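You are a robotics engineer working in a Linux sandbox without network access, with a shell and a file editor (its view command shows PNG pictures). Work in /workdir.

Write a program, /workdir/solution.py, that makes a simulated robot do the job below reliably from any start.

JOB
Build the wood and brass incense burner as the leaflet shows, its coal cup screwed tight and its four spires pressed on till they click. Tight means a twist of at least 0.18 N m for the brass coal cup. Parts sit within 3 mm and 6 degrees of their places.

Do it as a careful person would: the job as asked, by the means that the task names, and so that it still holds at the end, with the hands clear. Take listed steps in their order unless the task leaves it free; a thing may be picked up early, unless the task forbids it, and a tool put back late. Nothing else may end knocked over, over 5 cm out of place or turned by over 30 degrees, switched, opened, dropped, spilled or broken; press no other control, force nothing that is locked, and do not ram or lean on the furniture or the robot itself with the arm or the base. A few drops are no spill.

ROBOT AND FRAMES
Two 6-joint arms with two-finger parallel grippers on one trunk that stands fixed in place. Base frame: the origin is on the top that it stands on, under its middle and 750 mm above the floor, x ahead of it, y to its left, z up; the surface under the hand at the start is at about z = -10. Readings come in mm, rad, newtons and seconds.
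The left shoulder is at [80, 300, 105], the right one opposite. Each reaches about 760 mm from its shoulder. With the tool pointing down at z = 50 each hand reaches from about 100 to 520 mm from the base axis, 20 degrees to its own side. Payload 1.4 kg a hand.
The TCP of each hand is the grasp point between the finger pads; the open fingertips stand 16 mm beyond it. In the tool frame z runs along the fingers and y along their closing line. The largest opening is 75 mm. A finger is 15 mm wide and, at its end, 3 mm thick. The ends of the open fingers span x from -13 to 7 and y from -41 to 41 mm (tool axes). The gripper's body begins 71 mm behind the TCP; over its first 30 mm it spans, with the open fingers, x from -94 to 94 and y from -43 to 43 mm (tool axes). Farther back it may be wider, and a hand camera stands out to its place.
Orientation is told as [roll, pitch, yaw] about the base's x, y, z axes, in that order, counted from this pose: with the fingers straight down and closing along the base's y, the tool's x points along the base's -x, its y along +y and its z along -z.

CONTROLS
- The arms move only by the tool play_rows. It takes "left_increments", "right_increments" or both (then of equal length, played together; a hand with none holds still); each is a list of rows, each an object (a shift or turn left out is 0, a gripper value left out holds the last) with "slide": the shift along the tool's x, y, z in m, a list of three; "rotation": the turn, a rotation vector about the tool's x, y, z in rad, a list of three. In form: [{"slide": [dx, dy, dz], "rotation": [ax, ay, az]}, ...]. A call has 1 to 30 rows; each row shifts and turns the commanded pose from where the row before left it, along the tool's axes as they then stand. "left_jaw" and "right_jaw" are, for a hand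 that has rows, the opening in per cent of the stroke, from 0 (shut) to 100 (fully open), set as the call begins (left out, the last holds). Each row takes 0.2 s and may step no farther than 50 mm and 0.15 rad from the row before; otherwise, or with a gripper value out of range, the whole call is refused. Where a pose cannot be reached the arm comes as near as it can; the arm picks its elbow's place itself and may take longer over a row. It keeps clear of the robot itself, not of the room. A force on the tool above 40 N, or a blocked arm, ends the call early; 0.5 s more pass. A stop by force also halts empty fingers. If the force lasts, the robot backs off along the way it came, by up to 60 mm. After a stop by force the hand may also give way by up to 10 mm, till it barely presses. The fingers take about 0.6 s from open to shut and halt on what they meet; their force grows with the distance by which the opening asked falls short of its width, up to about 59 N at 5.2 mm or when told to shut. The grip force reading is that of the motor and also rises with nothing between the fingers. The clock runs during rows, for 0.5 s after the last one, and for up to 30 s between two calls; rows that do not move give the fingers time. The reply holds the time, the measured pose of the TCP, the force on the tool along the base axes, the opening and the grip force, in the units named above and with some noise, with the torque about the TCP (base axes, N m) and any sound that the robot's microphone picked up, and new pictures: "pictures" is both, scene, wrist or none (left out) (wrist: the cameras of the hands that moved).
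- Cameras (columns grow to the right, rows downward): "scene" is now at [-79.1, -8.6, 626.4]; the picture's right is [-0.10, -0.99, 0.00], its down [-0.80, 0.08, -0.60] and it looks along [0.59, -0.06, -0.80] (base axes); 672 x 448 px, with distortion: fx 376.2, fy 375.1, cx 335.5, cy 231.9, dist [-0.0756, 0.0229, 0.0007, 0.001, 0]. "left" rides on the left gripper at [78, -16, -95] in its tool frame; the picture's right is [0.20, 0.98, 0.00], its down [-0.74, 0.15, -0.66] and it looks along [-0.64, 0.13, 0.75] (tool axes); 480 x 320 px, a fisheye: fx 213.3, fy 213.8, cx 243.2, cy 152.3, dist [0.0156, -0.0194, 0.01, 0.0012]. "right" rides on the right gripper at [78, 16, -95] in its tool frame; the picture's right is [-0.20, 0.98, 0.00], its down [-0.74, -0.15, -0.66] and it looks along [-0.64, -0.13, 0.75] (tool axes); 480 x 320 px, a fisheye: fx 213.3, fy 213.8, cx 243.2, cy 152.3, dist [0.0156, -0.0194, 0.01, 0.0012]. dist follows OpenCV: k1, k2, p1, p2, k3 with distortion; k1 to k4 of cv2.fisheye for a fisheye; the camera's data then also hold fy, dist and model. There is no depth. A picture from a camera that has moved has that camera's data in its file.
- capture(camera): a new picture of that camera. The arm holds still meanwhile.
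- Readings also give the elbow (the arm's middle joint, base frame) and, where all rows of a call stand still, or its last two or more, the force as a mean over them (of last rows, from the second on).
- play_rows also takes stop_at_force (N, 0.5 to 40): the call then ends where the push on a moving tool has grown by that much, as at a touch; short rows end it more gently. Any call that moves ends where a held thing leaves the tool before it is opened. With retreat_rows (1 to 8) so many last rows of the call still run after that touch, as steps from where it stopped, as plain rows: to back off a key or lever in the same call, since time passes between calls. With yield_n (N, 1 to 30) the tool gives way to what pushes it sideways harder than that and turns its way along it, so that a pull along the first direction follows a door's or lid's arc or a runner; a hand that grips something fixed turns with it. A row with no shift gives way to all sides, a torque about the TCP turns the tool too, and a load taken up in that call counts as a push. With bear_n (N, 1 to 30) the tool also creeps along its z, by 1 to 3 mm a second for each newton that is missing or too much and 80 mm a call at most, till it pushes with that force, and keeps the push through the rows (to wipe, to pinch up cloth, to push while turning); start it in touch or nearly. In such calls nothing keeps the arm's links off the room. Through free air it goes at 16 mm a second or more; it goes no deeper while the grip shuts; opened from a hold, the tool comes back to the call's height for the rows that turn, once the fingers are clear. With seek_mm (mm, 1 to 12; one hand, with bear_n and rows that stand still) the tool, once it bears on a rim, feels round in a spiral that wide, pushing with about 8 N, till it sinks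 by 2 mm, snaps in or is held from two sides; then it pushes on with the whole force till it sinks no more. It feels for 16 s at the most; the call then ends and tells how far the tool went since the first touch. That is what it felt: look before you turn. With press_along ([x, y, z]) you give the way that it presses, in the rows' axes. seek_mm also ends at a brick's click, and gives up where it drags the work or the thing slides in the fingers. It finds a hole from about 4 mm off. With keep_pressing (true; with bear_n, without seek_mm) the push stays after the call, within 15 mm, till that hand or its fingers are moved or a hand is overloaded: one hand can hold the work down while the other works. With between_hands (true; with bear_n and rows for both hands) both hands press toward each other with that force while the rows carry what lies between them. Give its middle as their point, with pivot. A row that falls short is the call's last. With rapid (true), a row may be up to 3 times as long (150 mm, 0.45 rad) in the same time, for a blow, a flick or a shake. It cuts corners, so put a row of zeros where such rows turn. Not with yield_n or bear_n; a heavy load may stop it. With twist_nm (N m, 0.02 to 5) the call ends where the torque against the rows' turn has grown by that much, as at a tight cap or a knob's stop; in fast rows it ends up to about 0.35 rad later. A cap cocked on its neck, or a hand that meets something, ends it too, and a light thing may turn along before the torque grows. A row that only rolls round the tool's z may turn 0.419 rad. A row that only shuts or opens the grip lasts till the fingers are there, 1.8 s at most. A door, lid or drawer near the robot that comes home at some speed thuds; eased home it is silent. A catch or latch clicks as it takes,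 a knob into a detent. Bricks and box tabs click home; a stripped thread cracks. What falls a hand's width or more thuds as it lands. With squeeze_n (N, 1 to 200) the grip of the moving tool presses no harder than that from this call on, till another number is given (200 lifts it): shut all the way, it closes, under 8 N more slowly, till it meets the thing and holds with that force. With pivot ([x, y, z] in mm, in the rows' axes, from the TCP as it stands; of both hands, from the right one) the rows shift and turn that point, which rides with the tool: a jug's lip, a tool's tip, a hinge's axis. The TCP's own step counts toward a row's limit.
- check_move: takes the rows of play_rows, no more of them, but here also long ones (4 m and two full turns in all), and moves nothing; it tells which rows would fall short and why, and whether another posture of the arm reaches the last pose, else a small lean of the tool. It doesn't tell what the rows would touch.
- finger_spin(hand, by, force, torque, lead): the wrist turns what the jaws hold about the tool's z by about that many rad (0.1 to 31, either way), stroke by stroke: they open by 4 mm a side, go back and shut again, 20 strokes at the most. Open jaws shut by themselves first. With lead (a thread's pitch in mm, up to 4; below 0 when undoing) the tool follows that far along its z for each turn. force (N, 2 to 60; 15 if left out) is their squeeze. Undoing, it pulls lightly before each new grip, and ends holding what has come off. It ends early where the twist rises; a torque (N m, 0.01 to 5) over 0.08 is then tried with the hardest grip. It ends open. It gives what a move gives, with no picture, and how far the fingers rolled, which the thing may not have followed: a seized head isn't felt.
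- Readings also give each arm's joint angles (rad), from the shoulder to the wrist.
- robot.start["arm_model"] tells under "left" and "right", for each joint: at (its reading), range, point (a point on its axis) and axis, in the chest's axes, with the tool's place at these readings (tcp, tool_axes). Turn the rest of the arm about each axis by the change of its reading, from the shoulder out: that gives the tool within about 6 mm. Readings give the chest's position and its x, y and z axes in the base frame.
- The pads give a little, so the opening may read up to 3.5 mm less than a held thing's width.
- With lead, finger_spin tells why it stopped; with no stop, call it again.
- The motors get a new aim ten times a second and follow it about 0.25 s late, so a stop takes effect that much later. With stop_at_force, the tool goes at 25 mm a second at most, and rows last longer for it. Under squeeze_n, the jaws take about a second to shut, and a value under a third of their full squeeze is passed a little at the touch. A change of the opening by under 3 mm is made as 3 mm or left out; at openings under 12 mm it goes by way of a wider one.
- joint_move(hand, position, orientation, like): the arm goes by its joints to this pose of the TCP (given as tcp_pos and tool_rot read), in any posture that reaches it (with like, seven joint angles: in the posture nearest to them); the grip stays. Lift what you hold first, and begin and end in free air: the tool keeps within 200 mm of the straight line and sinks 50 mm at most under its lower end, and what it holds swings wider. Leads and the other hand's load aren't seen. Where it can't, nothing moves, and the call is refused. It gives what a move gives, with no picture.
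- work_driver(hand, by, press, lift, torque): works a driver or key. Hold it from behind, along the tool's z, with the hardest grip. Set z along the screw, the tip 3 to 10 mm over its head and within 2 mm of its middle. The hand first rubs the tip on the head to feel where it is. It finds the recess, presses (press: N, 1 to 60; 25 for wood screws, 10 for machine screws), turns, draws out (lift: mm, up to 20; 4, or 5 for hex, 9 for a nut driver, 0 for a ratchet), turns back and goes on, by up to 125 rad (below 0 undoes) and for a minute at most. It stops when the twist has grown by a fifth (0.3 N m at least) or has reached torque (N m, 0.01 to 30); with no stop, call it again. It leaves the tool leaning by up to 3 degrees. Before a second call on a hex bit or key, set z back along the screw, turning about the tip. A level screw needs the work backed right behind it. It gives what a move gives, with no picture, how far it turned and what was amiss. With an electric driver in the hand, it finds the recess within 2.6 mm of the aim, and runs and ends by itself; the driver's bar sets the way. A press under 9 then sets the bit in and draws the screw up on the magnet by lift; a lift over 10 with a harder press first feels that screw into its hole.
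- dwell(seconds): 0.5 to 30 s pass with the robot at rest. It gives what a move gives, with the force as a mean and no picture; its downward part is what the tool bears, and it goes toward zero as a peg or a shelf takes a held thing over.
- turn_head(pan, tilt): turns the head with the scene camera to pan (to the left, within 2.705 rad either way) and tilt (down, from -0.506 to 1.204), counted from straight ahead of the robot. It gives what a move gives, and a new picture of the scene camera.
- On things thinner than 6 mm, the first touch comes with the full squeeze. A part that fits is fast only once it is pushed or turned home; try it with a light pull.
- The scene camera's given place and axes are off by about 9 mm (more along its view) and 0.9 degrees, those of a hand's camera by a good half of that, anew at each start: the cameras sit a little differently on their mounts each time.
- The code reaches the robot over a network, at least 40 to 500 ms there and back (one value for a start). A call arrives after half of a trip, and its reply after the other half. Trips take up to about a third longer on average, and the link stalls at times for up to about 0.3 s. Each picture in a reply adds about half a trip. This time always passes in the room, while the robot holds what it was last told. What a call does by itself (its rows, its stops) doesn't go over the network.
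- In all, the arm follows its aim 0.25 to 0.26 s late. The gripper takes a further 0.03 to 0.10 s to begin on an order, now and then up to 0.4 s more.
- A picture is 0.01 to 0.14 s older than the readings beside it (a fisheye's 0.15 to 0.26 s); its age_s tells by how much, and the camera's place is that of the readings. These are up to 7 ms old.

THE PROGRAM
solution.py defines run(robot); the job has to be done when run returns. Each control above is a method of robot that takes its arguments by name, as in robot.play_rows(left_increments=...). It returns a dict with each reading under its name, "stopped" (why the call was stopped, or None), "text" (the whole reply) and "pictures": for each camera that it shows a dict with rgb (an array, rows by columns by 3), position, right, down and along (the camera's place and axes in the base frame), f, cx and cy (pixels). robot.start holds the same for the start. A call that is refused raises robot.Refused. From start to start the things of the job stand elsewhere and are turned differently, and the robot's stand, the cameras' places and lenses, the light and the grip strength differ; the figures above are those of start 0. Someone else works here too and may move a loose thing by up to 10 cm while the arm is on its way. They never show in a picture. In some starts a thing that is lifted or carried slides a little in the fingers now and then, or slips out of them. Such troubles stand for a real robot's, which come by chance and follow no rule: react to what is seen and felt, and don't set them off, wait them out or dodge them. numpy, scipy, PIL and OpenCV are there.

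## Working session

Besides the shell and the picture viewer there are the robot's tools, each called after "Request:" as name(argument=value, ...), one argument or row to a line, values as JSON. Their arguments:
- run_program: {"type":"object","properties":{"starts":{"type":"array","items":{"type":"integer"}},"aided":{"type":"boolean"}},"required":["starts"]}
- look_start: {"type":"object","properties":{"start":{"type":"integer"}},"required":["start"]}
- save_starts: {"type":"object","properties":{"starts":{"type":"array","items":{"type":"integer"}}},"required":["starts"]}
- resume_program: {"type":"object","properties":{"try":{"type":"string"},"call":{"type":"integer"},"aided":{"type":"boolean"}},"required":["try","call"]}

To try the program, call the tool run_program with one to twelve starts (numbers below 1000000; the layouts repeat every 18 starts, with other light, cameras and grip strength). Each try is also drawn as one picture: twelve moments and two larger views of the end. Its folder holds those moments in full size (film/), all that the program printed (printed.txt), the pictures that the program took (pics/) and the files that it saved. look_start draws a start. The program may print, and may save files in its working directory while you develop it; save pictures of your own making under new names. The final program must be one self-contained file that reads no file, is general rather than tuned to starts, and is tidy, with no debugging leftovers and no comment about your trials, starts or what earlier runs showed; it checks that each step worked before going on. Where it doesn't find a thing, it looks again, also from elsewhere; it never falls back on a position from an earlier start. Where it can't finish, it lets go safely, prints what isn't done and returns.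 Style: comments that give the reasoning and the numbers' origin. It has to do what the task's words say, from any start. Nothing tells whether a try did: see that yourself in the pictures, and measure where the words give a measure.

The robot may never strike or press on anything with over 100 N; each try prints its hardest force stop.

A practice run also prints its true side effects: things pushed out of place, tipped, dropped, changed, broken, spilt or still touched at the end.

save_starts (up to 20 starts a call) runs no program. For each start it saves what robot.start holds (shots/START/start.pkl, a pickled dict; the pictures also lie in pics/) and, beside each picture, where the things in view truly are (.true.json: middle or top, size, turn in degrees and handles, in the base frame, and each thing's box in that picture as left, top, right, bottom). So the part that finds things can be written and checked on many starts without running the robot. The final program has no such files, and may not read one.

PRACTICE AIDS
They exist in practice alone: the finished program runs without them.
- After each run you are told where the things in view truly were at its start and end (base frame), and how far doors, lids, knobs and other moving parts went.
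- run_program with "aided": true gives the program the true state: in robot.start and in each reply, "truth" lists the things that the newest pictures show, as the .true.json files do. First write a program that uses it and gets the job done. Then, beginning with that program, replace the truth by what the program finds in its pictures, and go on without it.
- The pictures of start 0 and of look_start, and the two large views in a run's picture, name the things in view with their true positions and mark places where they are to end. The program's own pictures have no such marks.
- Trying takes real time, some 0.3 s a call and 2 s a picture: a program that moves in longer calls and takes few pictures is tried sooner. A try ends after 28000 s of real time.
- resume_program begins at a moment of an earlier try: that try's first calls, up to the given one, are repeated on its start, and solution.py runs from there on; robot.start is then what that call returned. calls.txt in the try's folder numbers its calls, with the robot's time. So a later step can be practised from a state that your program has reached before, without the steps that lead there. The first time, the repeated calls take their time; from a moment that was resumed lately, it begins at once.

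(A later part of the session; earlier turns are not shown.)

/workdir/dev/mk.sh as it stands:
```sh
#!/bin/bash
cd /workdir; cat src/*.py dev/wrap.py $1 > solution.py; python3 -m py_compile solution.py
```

```bash
cd /workdir && dev/mk.sh && cat dev/sx.sh dev/sm.sh dev/lg.sh
```

```text
#!/bin/bash
# only the unusual moves of runs
cd /workdir; dev/sm.sh $1 | python3 -c "
import sys,re
for r in sys.stdin.read().split('== runs/')[1:]:
    n,b=r.split('\n',1);b=re.sub(r'\s+',' ',b);b=re.sub(r'!(left|right) hand out of reach, a?','!',b).replace(' the ',' ')
    o=[]
    for m in b.split('|')[1:]:
        u=[float(x) for x in re.findall(r' u([\d.]+)/',m)]
        if '**' in m or len(re.findall(r' h-?\d',m))>1 or len(u)>2 or u and max(u)>1.3: o.append(re.sub(r'; the commanded[^*]*|\d+ \d+s END.*','',m).strip())
    print(n[9:],'|'.join(o)[:${2:-900}])
"
#!/bin/bash
# summary of runs: sm.sh 026
cd /workdir
for d in runs/$1*; do echo "== $d"; python3 - $d <<'PY'
import sys,re
o=[]
for l in open(sys.argv[1]+'/log.txt'):
    w=l.split()+["",""]
    if w[2]=='plan': o.append(f'|{w[0]} {w[3][:3]}{w[3][5:]} {w[4][0]}{w[5][:3]}'+('' if w[6]=='None' else 'T'))
    elif w[2]=='grasp': o.append(f't{float(w[6]):.0f}')
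    elif w[2]=='lowered': o.append('h'+re.findall(r'-?[\d.]+',l.split('off')[1])[2])
    elif w[2] in('MISHAP','FAILURE'): o.append(f'\n  **{w[0]} '+' '.join(w[3:])[:110]+'**')
    elif w[2]=='!!': o.append('!'+re.sub(r"[{}']|heard': ",'',' '.join(w[3:]))[:25])
    elif w[2]=='upright?': o.append('u'+re.search(r'\] ([\d.]+) sd',l)[1][:3]+'/'+''.join(re.findall(r', (\d+)',l.split('true')[1])))
    elif w[2]=='hover': o.append('H')
    elif w[2]=='END': o.append(l.strip())
print(*o)
PY
done
#!/bin/bash
# short log: lg.sh run from to
cd /workdir; awk -v a=${2:-0} -v b=${3:-99999} '$1>=a && $1<=b' runs/$1*/log.txt | grep -v -E "${4:-^[0-9]+ [0-9]+s (n|x|reach|left|right) }" | cut -c1-${5:-190}
```

Request:
run_program(
  starts=[124,125,126,127,129,130,131,133,134,135,136,141],
  aided=true,
)

```text
start 124: the program ran to its end; ended at 991 s after 710 calls; force stops 0; side effects: none; picture: runs/079_start124/film.png
truly, at the start (base frame, mm): incense burner foot middle [212.0, -26.0, 72.0], turned 105.0 degrees; turned pillar middle [293.0, 155.0, 49.0], turned -96.0 degrees; turned pillar middle [288.0, 103.0, 49.0], turned -96.0 degrees; turned pillar middle [242.0, 161.0, 49.0], turned -96.0 degrees; turned pillar middle [236.0, 109.0, 49.0], turned -96.0 degrees; red middle spindle middle [486.0, 29.0, 29.0], turned 23.0 degrees; incense burner head middle [365.0, -227.0, 25.0], turned -172.0 degrees; pierced brass dome middle [372.0, -86.0, 22.0], turned -49.0 degrees; brass coal cup middle [498.0, -182.0, 24.0], turned -129.0 degrees; brass corner spire middle [301.0, 307.0, 4.0], turned -144.0 degrees; brass corner spire middle [396.0, 99.0, 4.0], turned 118.0 degrees; brass corner spire middle [271.0, 400.0, 4.0], turned -114.0 degrees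; brass corner spire middle [450.0, 100.0, 4.0], turned -150.0 degrees; pillar holder middle [265.0, 132.0, 7.0], turned -96.0 degrees; tin of brass polish middle [664.0, -529.0, 11.0], turned -83.0 degrees; leaflet middle [676.0, 13.0, 129.0], turned -94.0 degrees
truly, at the end (base frame, mm): incense burner foot middle [210.0, -26.0, 72.0], turned 104.0 degrees; turned pillar middle [174.0, -4.0, 83.0], turned -91.0 degrees; turned pillar middle [188.0, -62.0, 83.0], turned -107.0 degrees; turned pillar middle [232.0, 10.0, 83.0], turned -62.0 degrees; incense burner head middle [210.0, -26.0, 142.0], turned -167.0 degrees; pierced brass dome middle [211.0, -27.0, 208.0], turned -36.0 degrees; brass coal cup middle [210.0, -26.0, 163.0], turned -158.0 degrees; brass corner spire middle [249.0, 37.0, 179.0], turned 130.0 degrees; brass corner spire middle [273.0, -66.0, 179.0], turned 58.0 degrees; brass corner spire middle [147.0, 13.0, 179.0], turned 132.0 degrees; brass corner spire middle [170.0, -89.0, 179.0], turned -65.0 degrees
BUILT

start 125: the program ran to its end; ended at 742 s after 320 calls; force stops 0; side effects: none; picture: runs/079_start125/film.png
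truly, at the start (base frame, mm): incense burner foot middle [297.0, -208.0, 71.0], turned -71.0 degrees; turned pillar middle [238.0, 104.0, 48.0], turned -83.0 degrees; turned pillar middle [245.0, 52.0, 48.0], turned -83.0 degrees; turned pillar middle [186.0, 97.0, 48.0], turned -83.0 degrees; turned pillar middle [193.0, 46.0, 48.0], turned -83.0 degrees; red middle spindle middle [454.0, -124.0, 28.0], turned -35.0 degrees; incense burner head middle [382.0, -391.0, 24.0], turned -68.0 degrees; pierced brass dome middle [107.0, -117.0, 21.0], turned 35.0 degrees; brass coal cup middle [155.0, -542.0, 23.0], turned -77.0 degrees; brass corner spire middle [461.0, 73.0, 3.0], turned 91.0 degrees; brass corner spire middle [246.0, -54.0, 3.0], turned -131.0 degrees; brass corner spire middle [151.0, -41.0, 3.0], turned 79.0 degrees; brass corner spire middle [337.0, -73.0, 3.0], turned -13.0 degrees; pillar holder middle [215.0, 75.0, 6.0], turned -83.0 degrees; leaflet middle [600.0, -7.0, 128.0], turned -88.0 degrees; tin of brass polish middle [593.0, -599.0, 10.0], turned -80.0 degrees
truly, at the end (base frame, mm): incense burner foot middle [206.0, -240.0, 71.0], turned -71.0 degrees; turned pillar middle [244.0, -258.0, 82.0], turned -175.0 degrees; turned pillar middle [224.0, -202.0, 82.0], turned -101.0 degrees; turned pillar middle [188.0, -279.0, 82.0], turned -116.0 degrees; turned pillar middle [168.0, -222.0, 82.0], turned -146.0 degrees; red middle spindle middle [206.0, -240.0, 82.0], turned -61.0 degrees; incense burner head middle [378.0, 177.0, 24.0], turned 0.0 degrees; pierced brass dome middle [107.0, -117.0, 21.0], turned 35.0 degrees; brass coal cup middle [155.0, -542.0, 23.0], turned -77.0 degrees; brass corner spire middle [461.0,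 73.0, 3.0], turned 91.0 degrees; brass corner spire middle [246.0, -54.0, 3.0], turned -131.0 degrees; brass corner spire middle [151.0, -41.0, 3.0], turned 79.0 degrees; brass corner spire middle [337.0, -73.0, 3.0], turned -13.0 degrees
FAILURE too many moves have failed

start 126: the program ran to its end; ended at 1102 s after 722 calls; force stops 0; side effects: none; picture: runs/079_start126/film.png
truly, at the start (base frame, mm): incense burner foot middle [413.0, -102.0, 68.0], turned -170.0 degrees; turned pillar middle [277.0, 87.0, 45.0], turned -111.0 degrees; turned pillar middle [258.0, 39.0, 45.0], turned -111.0 degrees; turned pillar middle [229.0, 106.0, 45.0], turned -111.0 degrees; turned pillar middle [210.0, 58.0, 45.0], turned -111.0 degrees; red middle spindle middle [366.0, 84.0, 25.0], turned -139.0 degrees; incense burner head middle [461.0, -376.0, 21.0], turned 179.0 degrees; pierced brass dome middle [296.0, -210.0, 18.0], turned -116.0 degrees; brass coal cup middle [469.0, -571.0, 20.0], turned -158.0 degrees; brass corner spire middle [430.0, 195.0, 0.0], turned 36.0 degrees; brass corner spire middle [381.0, 141.0, 0.0], turned -1.0 degrees; brass corner spire middle [352.0, 25.0, 0.0], turned 36.0 degrees; brass corner spire middle [261.0, -52.0, 0.0], turned -51.0 degrees; pillar holder middle [244.0, 73.0, 3.0], turned -111.0 degrees; leaflet middle [639.0, -33.0, 125.0], turned -94.0 degrees; tin of brass polish middle [703.0, -534.0, 7.0], turned -75.0 degrees
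truly, at the end (base frame, mm): incense burner foot middle [413.0, -98.0, 68.0], turned -173.0 degrees; turned pillar middle [380.0, -71.0, 79.0], turned -99.0 degrees; turned pillar middle [439.0, -65.0, 79.0], turned -144.0 degrees; turned pillar middle [386.0, -131.0, 79.0], turned -129.0 degrees; turned pillar middle [446.0, -125.0, 79.0], turned 171.0 degrees; red middle spindle middle [412.0, -98.0, 79.0], turned -173.0 degrees; incense burner head middle [413.0, -98.0, 139.0], turned -85.0 degrees; pierced brass dome middle [413.0, -98.0, 205.0], turned -80.0 degrees; brass coal cup middle [413.0, -98.0, 160.0], turned -158.0 degrees; brass corner spire middle [356.0, -51.0, 175.0], turned 124.0 degrees; brass corner spire middle [470.0, -146.0, 175.0], turned 92.0 degrees; brass corner spire middle [460.0, -41.0, 175.0], turned 122.0 degrees; brass corner spire middle [365.0, -155.0, 175.0], turned 155.0 degrees
BUILT

start 127: the program ran to its end; ended at 1132 s after 689 calls; force stops 0; side effects: none; picture: runs/079_start127/film.png
truly, at the start (base frame, mm): incense burner foot middle [307.0, -35.0, 69.0], turned 91.0 degrees; turned pillar middle [306.0, 137.0, 45.0], turned -78.0 degrees; turned pillar middle [317.0, 86.0, 45.0], turned -78.0 degrees; turned pillar middle [255.0, 126.0, 45.0], turned -78.0 degrees; turned pillar middle [266.0, 75.0, 45.0], turned -78.0 degrees; red middle spindle middle [104.0, 71.0, 25.0], turned 111.0 degrees; incense burner head middle [442.0, -320.0, 21.0], turned -3.0 degrees; pierced brass dome middle [493.0, -525.0, 18.0], turned -141.0 degrees; brass coal cup middle [266.0, -187.0, 20.0], turned -79.0 degrees; brass corner spire middle [454.0, -11.0, 1.0], turned 112.0 degrees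; brass corner spire middle [445.0, 286.0, 1.0], turned 168.0 degrees; brass corner spire middle [412.0, 60.0, 1.0], turned 70.0 degrees; brass corner spire middle [476.0, 75.0, 1.0], turned 28.0 degrees; leaflet middle [625.0, 195.0, 126.0], turned -90.0 degrees; pillar holder middle [286.0, 106.0, 3.0], turned -78.0 degrees; tin of brass polish middle [723.0, -473.0, 7.0], turned -75.0 degrees
truly, at the end (base frame, mm): incense burner foot middle [308.0, -34.0, 69.0], turned 89.0 degrees; turned pillar middle [276.0, -63.0, 79.0], turned -77.0 degrees; turned pillar middle [336.0, -65.0, 79.0], turned -77.0 degrees; turned pillar middle [278.0, -3.0, 79.0], turned -77.0 degrees; turned pillar middle [338.0, -5.0, 79.0], turned -122.0 degrees; red middle spindle middle [307.0, -35.0, 79.0], turned 65.0 degrees; incense burner head middle [307.0, -34.0, 139.0], turned -2.0 degrees; pierced brass dome middle [307.0, -34.0, 205.0], turned -69.0 degrees; brass coal cup middle [308.0, -34.0, 160.0], turned -111.0 degrees; brass corner spire middle [253.0, -84.0, 176.0], turned -178.0 degrees; brass corner spire middle [257.0, 21.0, 176.0], turned -179.0 degrees; brass corner spire middle [357.0, -88.0, 176.0], turned 119.0 degrees; brass corner spire middle [362.0, 16.0, 176.0], turned 133.0 degrees
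BUILT

start 129: the program ran to its end; ended at 1187 s after 753 calls; force stops 0; side effects: none; picture: runs/079_start129/film.png
truly, at the start (base frame, mm): incense burner foot middle [400.0, -187.0, 72.0], turned -49.0 degrees; turned pillar middle [319.0, 62.0, 49.0], turned -94.0 degrees; turned pillar middle [315.0, 10.0, 49.0], turned -94.0 degrees; turned pillar middle [267.0, 65.0, 49.0], turned -94.0 degrees; turned pillar middle [263.0, 13.0, 49.0], turned -94.0 degrees; red middle spindle middle [319.0, 199.0, 29.0], turned 106.0 degrees; incense burner head middle [420.0, -475.0, 25.0], turned -151.0 degrees; pierced brass dome middle [229.0, -454.0, 22.0], turned 36.0 degrees; brass coal cup middle [472.0, -336.0, 24.0], turned 154.0 degrees; brass corner spire middle [166.0, -53.0, 4.0], turned 111.0 degrees; brass corner spire middle [261.0, 263.0, 4.0], turned 152.0 degrees; brass corner spire middle [199.0, 52.0, 4.0], turned -92.0 degrees; brass corner spire middle [380.0, 114.0, 4.0], turned 7.0 degrees; leaflet middle [552.0, 135.0, 130.0], turned -90.0 degrees; pillar holder middle [291.0, 37.0, 7.0], turned -94.0 degrees; tin of brass polish middle [667.0, -586.0, 11.0], turned -81.0 degrees
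truly, at the end (base frame, mm): incense burner foot middle [402.0, -188.0, 72.0], turned -49.0 degrees; turned pillar middle [443.0, -191.0, 83.0], turned -110.0 degrees; turned pillar middle [405.0, -146.0, 83.0], turned -80.0 degrees; turned pillar middle [398.0, -230.0, 83.0], turned -95.0 degrees; turned pillar middle [359.0, -185.0, 83.0], turned -155.0 degrees; red middle spindle middle [401.0, -188.0, 83.0], turned 89.0 degrees; incense burner head middle [402.0, -188.0, 143.0], turned -140.0 degrees; pierced brass dome middle [401.0, -188.0, 209.0], turned 122.0 degrees; brass coal cup middle [402.0, -188.0, 164.0], turned 5.0 degrees; brass corner spire middle [395.0, -262.0, 179.0], turned -159.0 degrees; brass corner spire middle [476.0, -194.0, 179.0], turned 90.0 degrees; brass corner spire middle [408.0, -114.0, 179.0], turned 128.0 degrees; brass corner spire middle [328.0, -181.0, 179.0], turned 131.0 degrees
BUILT

start 130: the program ran to its end; ended at 1223 s after 753 calls; force stops 0; side effects: none; picture: runs/079_start130/film.png
truly, at the start (base frame, mm): incense burner foot middle [284.0, -118.0, 75.0], turned 11.0 degrees; turned pillar middle [373.0, 164.0, 52.0], turned -90.0 degrees; turned pillar middle [373.0, 112.0, 52.0], turned -90.0 degrees; turned pillar middle [321.0, 164.0, 52.0], turned -90.0 degrees; turned pillar middle [321.0, 112.0, 52.0], turned -90.0 degrees; red middle spindle middle [359.0, 292.0, 31.0], turned -28.0 degrees; incense burner head middle [249.0, -399.0, 28.0], turned -147.0 degrees; pierced brass dome middle [513.0, -202.0, 25.0], turned 109.0 degrees; brass coal cup middle [522.0, -103.0, 27.0], turned 49.0 degrees; brass corner spire middle [335.0, -11.0, 7.0], turned -158.0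 degrees; brass corner spire middle [323.0, 239.0, 7.0], turned 90.0 degrees; brass corner spire middle [158.0, 38.0, 7.0], turned 113.0 degrees; brass corner spire middle [310.0, 316.0, 7.0], turned 32.0 degrees; pillar holder middle [347.0, 138.0, 10.0], turned -90.0 degrees; leaflet middle [597.0, 206.0, 132.0], turned -107.0 degrees; tin of brass polish middle [647.0, -496.0, 14.0], turned -84.0 degrees
truly, at the end (base frame, mm): incense burner foot middle [284.0, -120.0, 75.0], turned 10.0 degrees; turned pillar middle [249.0, -96.0, 85.0], turned -95.0 degrees; turned pillar middle [308.0, -86.0, 85.0], turned -110.0 degrees; turned pillar middle [259.0, -155.0, 85.0], turned -80.0 degrees; incense burner head middle [284.0, -121.0, 145.0], turned 9.0 degrees; pierced brass dome middle [283.0, -120.0, 211.0], turned 133.0 degrees; brass coal cup middle [284.0, -120.0, 166.0], turned -13.0 degrees; brass corner spire middle [240.0, -181.0, 182.0], turned -136.0 degrees; brass corner spire middle [327.0, -60.0, 182.0], turned 123.0 degrees; brass corner spire middle [344.0, -164.0, 182.0], turned -125.0 degrees; brass corner spire middle [223.0, -77.0, 182.0], turned 114.0 degrees
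BUILT

start 131: the program ran to its end; ended at 1310 s after 752 calls; force stops 0; side effects: none; picture: runs/079_start131/film.png
truly, at the start (base frame, mm): incense burner foot middle [309.0, -65.0, 71.0], turned -129.0 degrees; turned pillar middle [226.0, 139.0, 47.0], turned -66.0 degrees; turned pillar middle [248.0, 91.0, 47.0], turned -66.0 degrees; turned pillar middle [179.0, 117.0, 47.0], turned -66.0 degrees; turned pillar middle [200.0, 70.0, 47.0], turned -66.0 degrees; red middle spindle middle [252.0, 284.0, 27.0], turned 23.0 degrees; incense burner head middle [346.0, -288.0, 23.0], turned 13.0 degrees; pierced brass dome middle [507.0, -284.0, 20.0], turned 36.0 degrees; brass coal cup middle [182.0, -256.0, 22.0], turned 21.0 degrees; brass corner spire middle [535.0, 65.0, 3.0], turned -160.0 degrees; brass corner spire middle [211.0, 390.0, 3.0], turned 166.0 degrees; brass corner spire middle [484.0, 72.0, 3.0], turned 14.0 degrees; brass corner spire middle [507.0, 214.0, 3.0], turned -47.0 degrees; pillar holder middle [213.0, 104.0, 5.0], turned -66.0 degrees; leaflet middle [680.0, 108.0, 128.0], turned -91.0 degrees; tin of brass polish middle [714.0, -445.0, 9.0], turned -77.0 degrees
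truly, at the end (base frame, mm): incense burner foot middle [308.0, -62.0, 71.0], turned -130.0 degrees; turned pillar middle [350.0, -59.0, 81.0], turned -101.0 degrees; turned pillar middle [305.0, -20.0, 81.0], turned -100.0 degrees; turned pillar middle [266.0, -65.0, 81.0], turned -131.0 degrees; turned pillar middle [311.0, -104.0, 81.0], turned -71.0 degrees; red middle spindle middle [308.0, -61.0, 81.0], turned -63.0 degrees; incense burner head middle [308.0, -62.0, 141.0], turned -42.0 degrees; pierced brass dome middle [307.0, -62.0, 207.0], turned 84.0 degrees; brass coal cup middle [308.0, -62.0, 162.0], turned -34.0 degrees; brass corner spire middle [312.0, -136.0, 178.0], turned -101.0 degrees; brass corner spire middle [382.0, -58.0, 178.0], turned 119.0 degrees; brass corner spire middle [234.0, -66.0, 178.0], turned 123.0 degrees; brass corner spire middle [304.0, 12.0, 178.0], turned 124.0 degrees
BUILT

start 133: the program ran to its end; ended at 1262 s after 651 calls; force stops 0; side effects: none; picture: runs/079_start133/film.png
truly, at the start (base frame, mm): incense burner foot middle [309.0, -425.0, 68.0], turned -23.0 degrees; turned pillar middle [241.0, 85.0, 44.0], turned -63.0 degrees; turned pillar middle [264.0, 38.0, 44.0], turned -63.0 degrees; turned pillar middle [195.0, 61.0, 44.0], turned -63.0 degrees; turned pillar middle [218.0, 15.0, 44.0], turned -63.0 degrees; red middle spindle middle [154.0, -85.0, 24.0], turned -151.0 degrees; incense burner head middle [304.0, -158.0, 20.0], turned 137.0 degrees; pierced brass dome middle [48.0, -482.0, 17.0], turned -51.0 degrees; brass coal cup middle [135.0, -183.0, 19.0], turned 142.0 degrees; brass corner spire middle [400.0, 98.0, 0.0], turned 31.0 degrees; brass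 corner spire middle [60.0, -108.0, 0.0], turned -82.0 degrees; brass corner spire middle [345.0, 90.0, 0.0], turned 77.0 degrees; brass corner spire middle [71.0, 46.0, 0.0], turned -79.0 degrees; leaflet middle [569.0, -118.0, 125.0], turned -92.0 degrees; pillar holder middle [229.0, 50.0, 2.0], turned -63.0 degrees; tin of brass polish middle [563.0, -580.0, 6.0], turned -78.0 degrees
truly, at the end (base frame, mm): incense burner foot middle [310.0, -425.0, 68.0], turned -23.0 degrees; turned pillar middle [326.0, -464.0, 78.0], turned -170.0 degrees; turned pillar middle [349.0, -409.0, 78.0], turned -111.0 degrees; turned pillar middle [194.0, 61.0, 44.0], turned -64.0 degrees; turned pillar middle [271.0, -441.0, 78.0], turned -117.0 degrees; red middle spindle middle [311.0, -424.0, 78.0], turned 136.0 degrees; incense burner head middle [304.0, -158.0, 20.0], turned 137.0 degrees; pierced brass dome middle [48.0, -482.0, 17.0], turned -51.0 degrees; brass coal cup middle [135.0, -183.0, 19.0], turned 142.0 degrees; brass corner spire middle [400.0, 98.0, 0.0], turned 31.0 degrees; brass corner spire middle [60.0, -108.0, 0.0], turned -82.0 degrees; brass corner spire middle [345.0, 90.0, 0.0], turned 77.0 degrees; brass corner spire middle [71.0, 46.0, 0.0], turned -79.0 degrees
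FAILURE too many moves have failed

start 134: the program ran to its end; ended at 1426 s after 831 calls; force stops 0; side effects: none; picture: runs/079_start134/film.png
truly, at the start (base frame, mm): incense burner foot middle [389.0, -7.0, 71.0], turned -6.0 degrees; turned pillar middle [194.0, 145.0, 47.0], turned -90.0 degrees; turned pillar middle [194.0, 93.0, 47.0], turned -90.0 degrees; turned pillar middle [142.0, 145.0, 47.0], turned -90.0 degrees; turned pillar middle [142.0, 93.0, 47.0], turned -90.0 degrees; red middle spindle middle [234.0, -99.0, 27.0], turned -93.0 degrees; incense burner head middle [262.0, -363.0, 23.0], turned -102.0 degrees; pierced brass dome middle [388.0, -146.0, 20.0], turned 141.0 degrees; brass coal cup middle [141.0, -205.0, 22.0], turned 91.0 degrees; brass corner spire middle [267.0, 363.0, 3.0], turned -80.0 degrees; brass corner spire middle [265.0, 119.0, 3.0], turned -35.0 degrees; brass corner spire middle [208.0, 253.0, 3.0], turned -78.0 degrees; brass corner spire middle [256.0, 425.0, 3.0], turned 18.0 degrees; tin of brass polish middle [629.0, -435.0, 9.0], turned -81.0 degrees; pillar holder middle [168.0, 119.0, 5.0], turned -90.0 degrees; leaflet middle [609.0, 33.0, 128.0], turned -94.0 degrees
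truly, at the end (base frame, mm): incense burner foot middle [385.0, -3.0, 71.0], turned -8.0 degrees; turned pillar middle [360.0, 32.0, 81.0], turned -113.0 degrees; turned pillar middle [411.0, -37.0, 81.0], turned -68.0 degrees; turned pillar middle [352.0, -28.0, 81.0], turned -129.0 degrees; red middle spindle middle [386.0, -3.0, 81.0], turned -77.0 degrees; incense burner head middle [386.0, -3.0, 141.0], turned -9.0 degrees; pierced brass dome middle [386.0, -3.0, 207.0], turned 146.0 degrees; brass coal cup middle [385.0, -3.0, 162.0], turned 111.0 degrees; brass corner spire middle [446.0, 41.0, 178.0], turned 141.0 degrees; brass corner spire middle [430.0, -63.0, 178.0], turned -117.0 degrees; brass corner spire middle [326.0, -47.0, 178.0], turned 127.0 degrees; brass corner spire middle [342.0, 57.0, 178.0], turned 144.0 degrees
BUILT

start 135: the program ran to its end; ended at 1371 s after 785 calls; force stops 0; side effects: none; picture: runs/079_start135/film.png
truly, at the start (base frame, mm): incense burner foot middle [376.0, 10.0, 66.0], turned -66.0 degrees; turned pillar middle [117.0, 88.0, 43.0], turned -40.0 degrees; turned pillar middle [157.0, 55.0, 43.0], turned -40.0 degrees; turned pillar middle [84.0, 48.0, 43.0], turned -40.0 degrees; turned pillar middle [124.0, 15.0, 43.0], turned -40.0 degrees; red middle spindle middle [176.0, 314.0, 23.0], turned -116.0 degrees; incense burner head middle [548.0, -158.0, 19.0], turned 101.0 degrees; pierced brass dome middle [325.0, -165.0, 16.0], turned -109.0 degrees; brass coal cup middle [323.0, -345.0, 18.0], turned 158.0 degrees; brass corner spire middle [270.0, 82.0, -2.0], turned -108.0 degrees; brass corner spire middle [259.0, 211.0, -2.0], turned -43.0 degrees; brass corner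 spire middle [242.0, -94.0, -2.0], turned 175.0 degrees; brass corner spire middle [199.0, -17.0, -2.0], turned -164.0 degrees; leaflet middle [480.0, 261.0, 124.0], turned -43.0 degrees; pillar holder middle [121.0, 51.0, 1.0], turned -40.0 degrees
truly, at the end (base frame, mm): incense burner foot middle [373.0, 9.0, 66.0], turned -67.0 degrees; turned pillar middle [357.0, -31.0, 77.0], turned -52.0 degrees; turned pillar middle [388.0, 48.0, 77.0], turned -79.0 degrees; turned pillar middle [333.0, 25.0, 77.0], turned -157.0 degrees; red middle spindle middle [374.0, 9.0, 77.0], turned 147.0 degrees; incense burner head middle [373.0, 8.0, 137.0], turned 112.0 degrees; pierced brass dome middle [373.0, 9.0, 203.0], turned -101.0 degrees; brass coal cup middle [373.0, 9.0, 158.0], turned 168.0 degrees; brass corner spire middle [304.0, 37.0, 173.0], turned 152.0 degrees; brass corner spire middle [401.0, 77.0, 173.0], turned 141.0 degrees; brass corner spire middle [441.0, -20.0, 173.0], turned -132.0 degrees; brass corner spire middle [344.0, -60.0, 173.0], turned 130.0 degrees; leaflet middle [480.0, 261.0, 124.0], turned -43.0 degrees
BUILT

start 136: the program ran to its end; ended at 1167 s after 742 calls; force stops 0; side effects: none; picture: runs/079_start136/film.png
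truly, at the start (base frame, mm): incense burner foot middle [417.0, 29.0, 67.0], turned 135.0 degrees; turned pillar middle [288.0, 268.0, 44.0], turned -87.0 degrees; turned pillar middle [291.0, 216.0, 44.0], turned -87.0 degrees; turned pillar middle [236.0, 265.0, 44.0], turned -87.0 degrees; turned pillar middle [239.0, 213.0, 44.0], turned -87.0 degrees; red middle spindle middle [422.0, 283.0, 24.0], turned 8.0 degrees; incense burner head middle [189.0, -150.0, 20.0], turned 141.0 degrees; pierced brass dome middle [489.0, -208.0, 17.0], turned -119.0 degrees; brass coal cup middle [231.0, -346.0, 19.0], turned 96.0 degrees; brass corner spire middle [280.0, 56.0, -1.0], turned -171.0 degrees; brass corner spire middle [510.0, 264.0, -1.0], turned 69.0 degrees; brass corner spire middle [259.0, 448.0, -1.0], turned -1.0 degrees; pillar holder middle [263.0, 240.0, 2.0], turned -87.0 degrees; leaflet middle [668.0, 116.0, 124.0], turned -82.0 degrees; tin of brass polish middle [713.0, -394.0, 6.0], turned -74.0 degrees
truly, at the end (base frame, mm): incense burner foot middle [417.0, 24.0, 67.0], turned 131.0 degrees; turned pillar middle [420.0, 67.0, 78.0], turned -154.0 degrees; turned pillar middle [374.0, 28.0, 78.0], turned -109.0 degrees; turned pillar middle [414.0, -18.0, 78.0], turned -154.0 degrees; incense burner head middle [417.0, 24.0, 137.0], turned -140.0 degrees; pierced brass dome middle [417.0, 25.0, 203.0], turned -95.0 degrees; brass coal cup middle [417.0, 24.0, 158.0], turned 86.0 degrees; brass corner spire middle [410.0, -50.0, 174.0], turned 144.0 degrees; brass corner spire middle [491.0, 17.0, 174.0], turned 109.0 degrees; brass corner spire middle [343.0, 31.0, 174.0], turned 135.0 degrees; brass corner spire middle [424.0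, 98.0, 174.0], turned 142.0 degrees; pillar holder middle [263.0, 240.0, 2.0], turned -87.0 degrees
BUILT

start 141: the program ran to its end; ended at 1297 s after 835 calls; force stops 0; side effects: none; picture: runs/079_start141/film.png
truly, at the start (base frame, mm): incense burner foot middle [340.0, -177.0, 75.0], turned -87.0 degrees; turned pillar middle [128.0, 131.0, 52.0], turned -64.0 degrees; turned pillar middle [151.0, 84.0, 52.0], turned -64.0 degrees; turned pillar middle [82.0, 108.0, 52.0], turned -64.0 degrees; turned pillar middle [104.0, 61.0, 52.0], turned -64.0 degrees; red middle spindle middle [155.0, -13.0, 32.0], turned -138.0 degrees; incense burner head middle [271.0, 38.0, 28.0], turned 173.0 degrees; pierced brass dome middle [275.0, -338.0, 25.0], turned 1.0 degrees; brass coal cup middle [194.0, -160.0, 27.0], turned 91.0 degrees; brass corner spire middle [161.0, 219.0, 7.0], turned 136.0 degrees; brass corner spire middle [214.0, 306.0, 7.0], turned 131.0 degrees; brass corner spire middle [339.0, 188.0, 7.0], turned -35.0 degrees; brass corner spire middle [403.0, 208.0, 7.0], turned 30.0 degrees; leaflet middle [582.0, 152.0, 132.0], turned -94.0 degrees; tin of brass polish middle [616.0, -429.0, 14.0], turned -77.0 degrees; pillar holder middle [116.0, 96.0, 10.0], turned -64.0 degrees
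truly, at the end (base frame, mm): incense burner foot middle [339.0, -177.0, 75.0], turned -89.0 degrees; turned pillar middle [369.0, -207.0, 86.0], turned -149.0 degrees; turned pillar middle [310.0, -208.0, 86.0], turned -90.0 degrees; turned pillar middle [309.0, -147.0, 86.0], turned -44.0 degrees; red middle spindle middle [339.0, -178.0, 86.0], turned 165.0 degrees; incense burner head middle [339.0, -177.0, 145.0], turned -180.0 degrees; pierced brass dome middle [338.0, -176.0, 211.0], turned 61.0 degrees; brass coal cup middle [339.0, -177.0, 166.0], turned 33.0 degrees; brass corner spire middle [287.0, -230.0, 182.0], turned 125.0 degrees; brass corner spire middle [392.0, -125.0, 182.0], turned 132.0 degrees; brass corner spire middle [392.0, -230.0, 182.0], turned 88.0 degrees; brass corner spire middle [287.0, -125.0, 182.0], turned 120.0 degrees
BUILT
```

```bash
cd /workdir && dev/sx.sh 079 1300
```

```text
124 
125 26 spi r0.1 t30 **44 foot is not where it was ** h0.1|306 spi l1.9 **306 there is no clear way for left arm **|307 spi l2.1 **307 there is no clear way for left arm **|308 spi l2.3 **308 there is no clear way for left arm **|309 spi l2.2 **309 there is no clear way for left arm **|310 spi l2.6 **310 there is no clear way for left arm **|311 spi l2.9 **311 there is no clear way for left arm **|312 spi l2.5 **312 there is no clear way for left arm **|313 spi l2.5 **313 there is no clear way for left arm **|314 spi l2.4 **314 there is no clear way for left arm **|315 spi l3.6 **315 there is no clear way for left arm **|316 spi l3.2 **316 there is no clear way for left arm ** **317 too many moves have failed **
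126 
127 
129 223 cup r1.2 **228 coal cup is not where it was ** H
130 151 pil0 l0.1 t24 h0.9 u0.8/1 u0.5/0 u0.1/0|619 spi1 l1.9 **630 spire needs another grip **|632 Non Ninf !shove spire1 [233.5 -1.3 **653 no hand can bring spire to its place **|656 spi1 r3.1 t51 h0.9 !**692 right arm stopped: row 2 (row 2: arm would meet robot's body; short by 4.0 mm and 0.017 rad) ** t40 !snap
131 
133 198 pil0 r0.2 **201 pillar is not where it was ** H H H H H|259 pil3 r0.2 **265 pillar is not where it was ** H|274 pil3 r1.9 **280 pillar is not where it was ** H H H H H H H H H H H|355 pil0 r2.0 **359 pillar is not where it was ** H H H|381 pil3 r1.9 **385 pillar is not where it was ** H H H H H H|442 pil3 r2.3 **447 pillar is not where it was **|452 pil3 r2.6 t77 h12.4 h11.2 h11.2 h1.2 u0.9/180 u0.1/179|532 Non Ninf **532 no hand can bring pillar to its place **|537 pil0 r2.4 **546 fingers closed to 23.2 mm on pillar **|549 pil0 r2.5 **557 fingers closed to 23.0 mm on pillar **|560 pil0 r2.9 **568 fingers closed to 23.2 mm on pillar **|571 pil0 r3.1 **579 fingers closed to 23.2 mm on pillar **|582 pil0 r3.6 **589 fingers closed to 23.2 mm on pillar **|592 pil0 r3.4 **601 fingers closed to 23.2 mm on pillar **|604 pil0 r2.8 **612 fingers closed to 23.0 mm on pillar **|615 pil0 r2.8 **624 fingers closed to 23.2 mm on pillar **|627 pil0 r3.5 **636 fingers closed to 23.2 mm on pillar **|639 pil0 r3.1 **647 fingers closed to 23.2 mm on pillar ** **649 too many moves have failed **
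134 448 spi1 l1.1 t90 h7.2 h7.7 h2.6 t30 !snap
135 184 pil2 r0.4 t24 h10.8 h0.5 u0.5/1 u0.2/1|528 spi1 l1.4 **531 spire needs another grip **|587 spi2 r1.9 t64 h8.6 h9.2 h1.9 t30 !snap
136 
141 150 pil2 l0.2 t32 h11.1 h0.6 u0.4/0|530 spi3 l1.2 t90 h6. h7.4 h2.6 t40 !snap|739 spi1 r2.5 **743 spire needs another grip **
```

```bash
cd /workdir && dev/lg.sh 079_start125 215 308 | head -70
```

```text
215 309s   pic74 r: head+90(0.0,-0.0)
223 316s lower off [-0.6 0.5 8. ] [0. 0.1 0.1] push [-0.3 -0.8 1.4] tz -31 -10 F [ 0.4 -0. 3.5] w 12.6 sd [3.8 1.9 1.5 0.3 0.3 0.5]
234 331s lowered None off [-0.2 0.2 -1.8] [ 0.1 -0.4 0.1] push [ 0.4 1.2 -3.8] tz 73 50 F [-1. 0.1 -2.2] w 12.6
235 333s TRUE head(378,177,24 y0 t0)
237 335s   pic75 r: head+92(1.2,1.2)
238 335s   pic76 r:
239 335s   pic77 s: foot+86(0.1,0.2) pilla3+85(0.1,-0.1)
239 335s hover [ 203.5 -239.2 60. ]
244 350s   pic78 l: pilla2-20 spind-3 pilla0+93(16.6,5.9) pilla1-21
244 350s hover [ 241.2 -257.4 80.3]
247 352s   pic79 l: spind-7 pilla2-19 pilla1-15
248 352s   pic80 l: foot-12 pilla3+85(4.5,-1.6) pilla0+96(3.4,3.1) spire2-0 spind-6 pilla1-7 pilla1-12 pilla2-7 pilla2-12
249 352s   pic81 s: foot+54(5.3,-1.6) holde+94(0.2,0.3) cup+70(0.1,-0.1) dome+97(0.0,0.0) head-0 spire1+77(0.1,-0.0) pilla0-17 spire0+75(0.0,-0.0)
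249 352s hover [ 202.9 -239.3 60. ]
252 360s   pic82 l: foot-21 pilla3-46 pilla0+93(1.0,0.6) dome-2 spire2-0 spire0-0 pilla1+49(0.6,-0.0)
252 360s adopt pilla1 [ 263.5 -152.6 8.8] 90 True
252 360s hover [ 221. -200.2 80.8]
255 367s   pic83 l: foot-12 pilla1+58(2.7,-0.2) pilla3+98(1.4,-1.0) dome-0 pilla0+95(0.3,0.5) spire2-0 spire0-0 spind-5 pilla2-28 pilla2-7
258 380s   pic84 s:
259 380s   pic85 s: foot+84(0.4,0.4) head+81(1.6,0.2) holde+91(0.1,-0.1) cup+90(0.0,0.0) pilla3+90(0.0,-0.0) pilla1-3 dome+97(0.0,0.0) pilla0+91(0.1,0.1) spire0+100(0.1,-0.0) spire2+98(0.1,0
260 383s   pic86 s:
261 383s   pic87 s: head+88(0.3,0.7) foot+92(0.6,-0.2) holde+72(0.1,-0.1) pilla3+92(0.2,0.1) pilla1-3 spire2+96(0.1,-0.0) spire1+96(0.1,0.0) spire0+100(0.1,0.0) spire3+100(0.1,0.0) dome+100(
262 386s   pic88 s:
263 386s   pic89 s: foot+84(0.1,0.2) head+88(0.4,0.1) holde+93(0.1,0.1) cup+95(0.1,-0.0) pilla3+91(0.1,-0.0) pilla1-4 dome+97(0.0,0.0) pilla0+93(0.1,0.0) spire2+100(0.1,-0.0) spire1+100(0.0,
266 394s   pic90 s:
267 394s   pic91 s: head+90(0.1,0.4) foot+94(0.1,0.0) holde+75(0.0,-0.0) pilla3+93(0.0,0.0) pilla1-3 spire2+94(0.0,0.0) spire1+96(0.0,0.0) spire0+100(0.0,0.0) spire3+100(0.0,0.0) dome+100(0.
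270 402s   pic92 s:
271 402s   pic93 s: head+90(0.0,0.3) foot+95(0.1,0.1) holde+72(0.0,0.0) pilla3+92(0.0,0.0) pilla1-3 spire2+94(0.0,0.0) spire1+96(0.0,0.0) spire0+100(0.0,0.0) spire3+100(0.0,0.0) dome+100(0.0
276 413s   pic94 s:
277 413s   pic95 s: head+90(0.1,0.1) foot+78(0.0,0.1) holde+91(0.0,0.1) pilla1-6 pilla3+90(0.0,-0.0) dome+96(0.0,0.0) pilla0+94(0.0,0.0) spire2+100(0.0,0.0) spire1+98(0.0,-0.0) spire3+94(0.1
280 421s   pic96 s:
281 421s   pic97 s: foot+83(0.0,0.1) head+89(0.0,0.1) holde+91(0.0,0.0) cup+95(0.0,0.0) pilla1-6 pilla3+87(0.0,-0.0) dome+97(0.0,0.0) pilla0+91(0.0,0.0) spire1+95(0.0,0.0) spire2+100(0.0,0.0
281 421s hover [250, 0, 60]
287 437s   pic98 l: head+74(42.5,9.6) holde+76(38.7,4.1) pilla2+61(6.6,2.2)
287 437s adopt pilla2 [ 278.1 -321.2 8.8] 90 True
287 437s hover [450, 130, 60]
291 448s   pic99 l: head+88(18.3,10.1) holde+100(3.9,-0.6)
291 448s hover [250, 280, 60]
296 461s   pic100 r: head+72(21.0,-33.0) holde-1
296 461s hover [430, 450, 60]
301 474s   pic101 l: head-25
301 474s hover [220, 560, 60]
305 484s   pic102 l: spind+68(1.4,-1.0)
305 484s adopt spind [-131.8 179.3 12.7] 90 True
306 486s   pic103 s:
306 486s ADVANCE spindle
306 486s plan spind left 1.93 None 0.09
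306 486s MISHAP there is no clear way for the left arm
306 486s DISENGAGE
307 508s ADVANCE spindle
307 508s plan spind left 2.13 None 0.1
307 508s MISHAP there is no clear way for the left arm
307 508s DISENGAGE
308 528s ADVANCE spindle
308 528s plan spind left 2.36 None 0.09
308 528s MISHAP there is no clear way for the left arm
308 528s DISENGAGE
```

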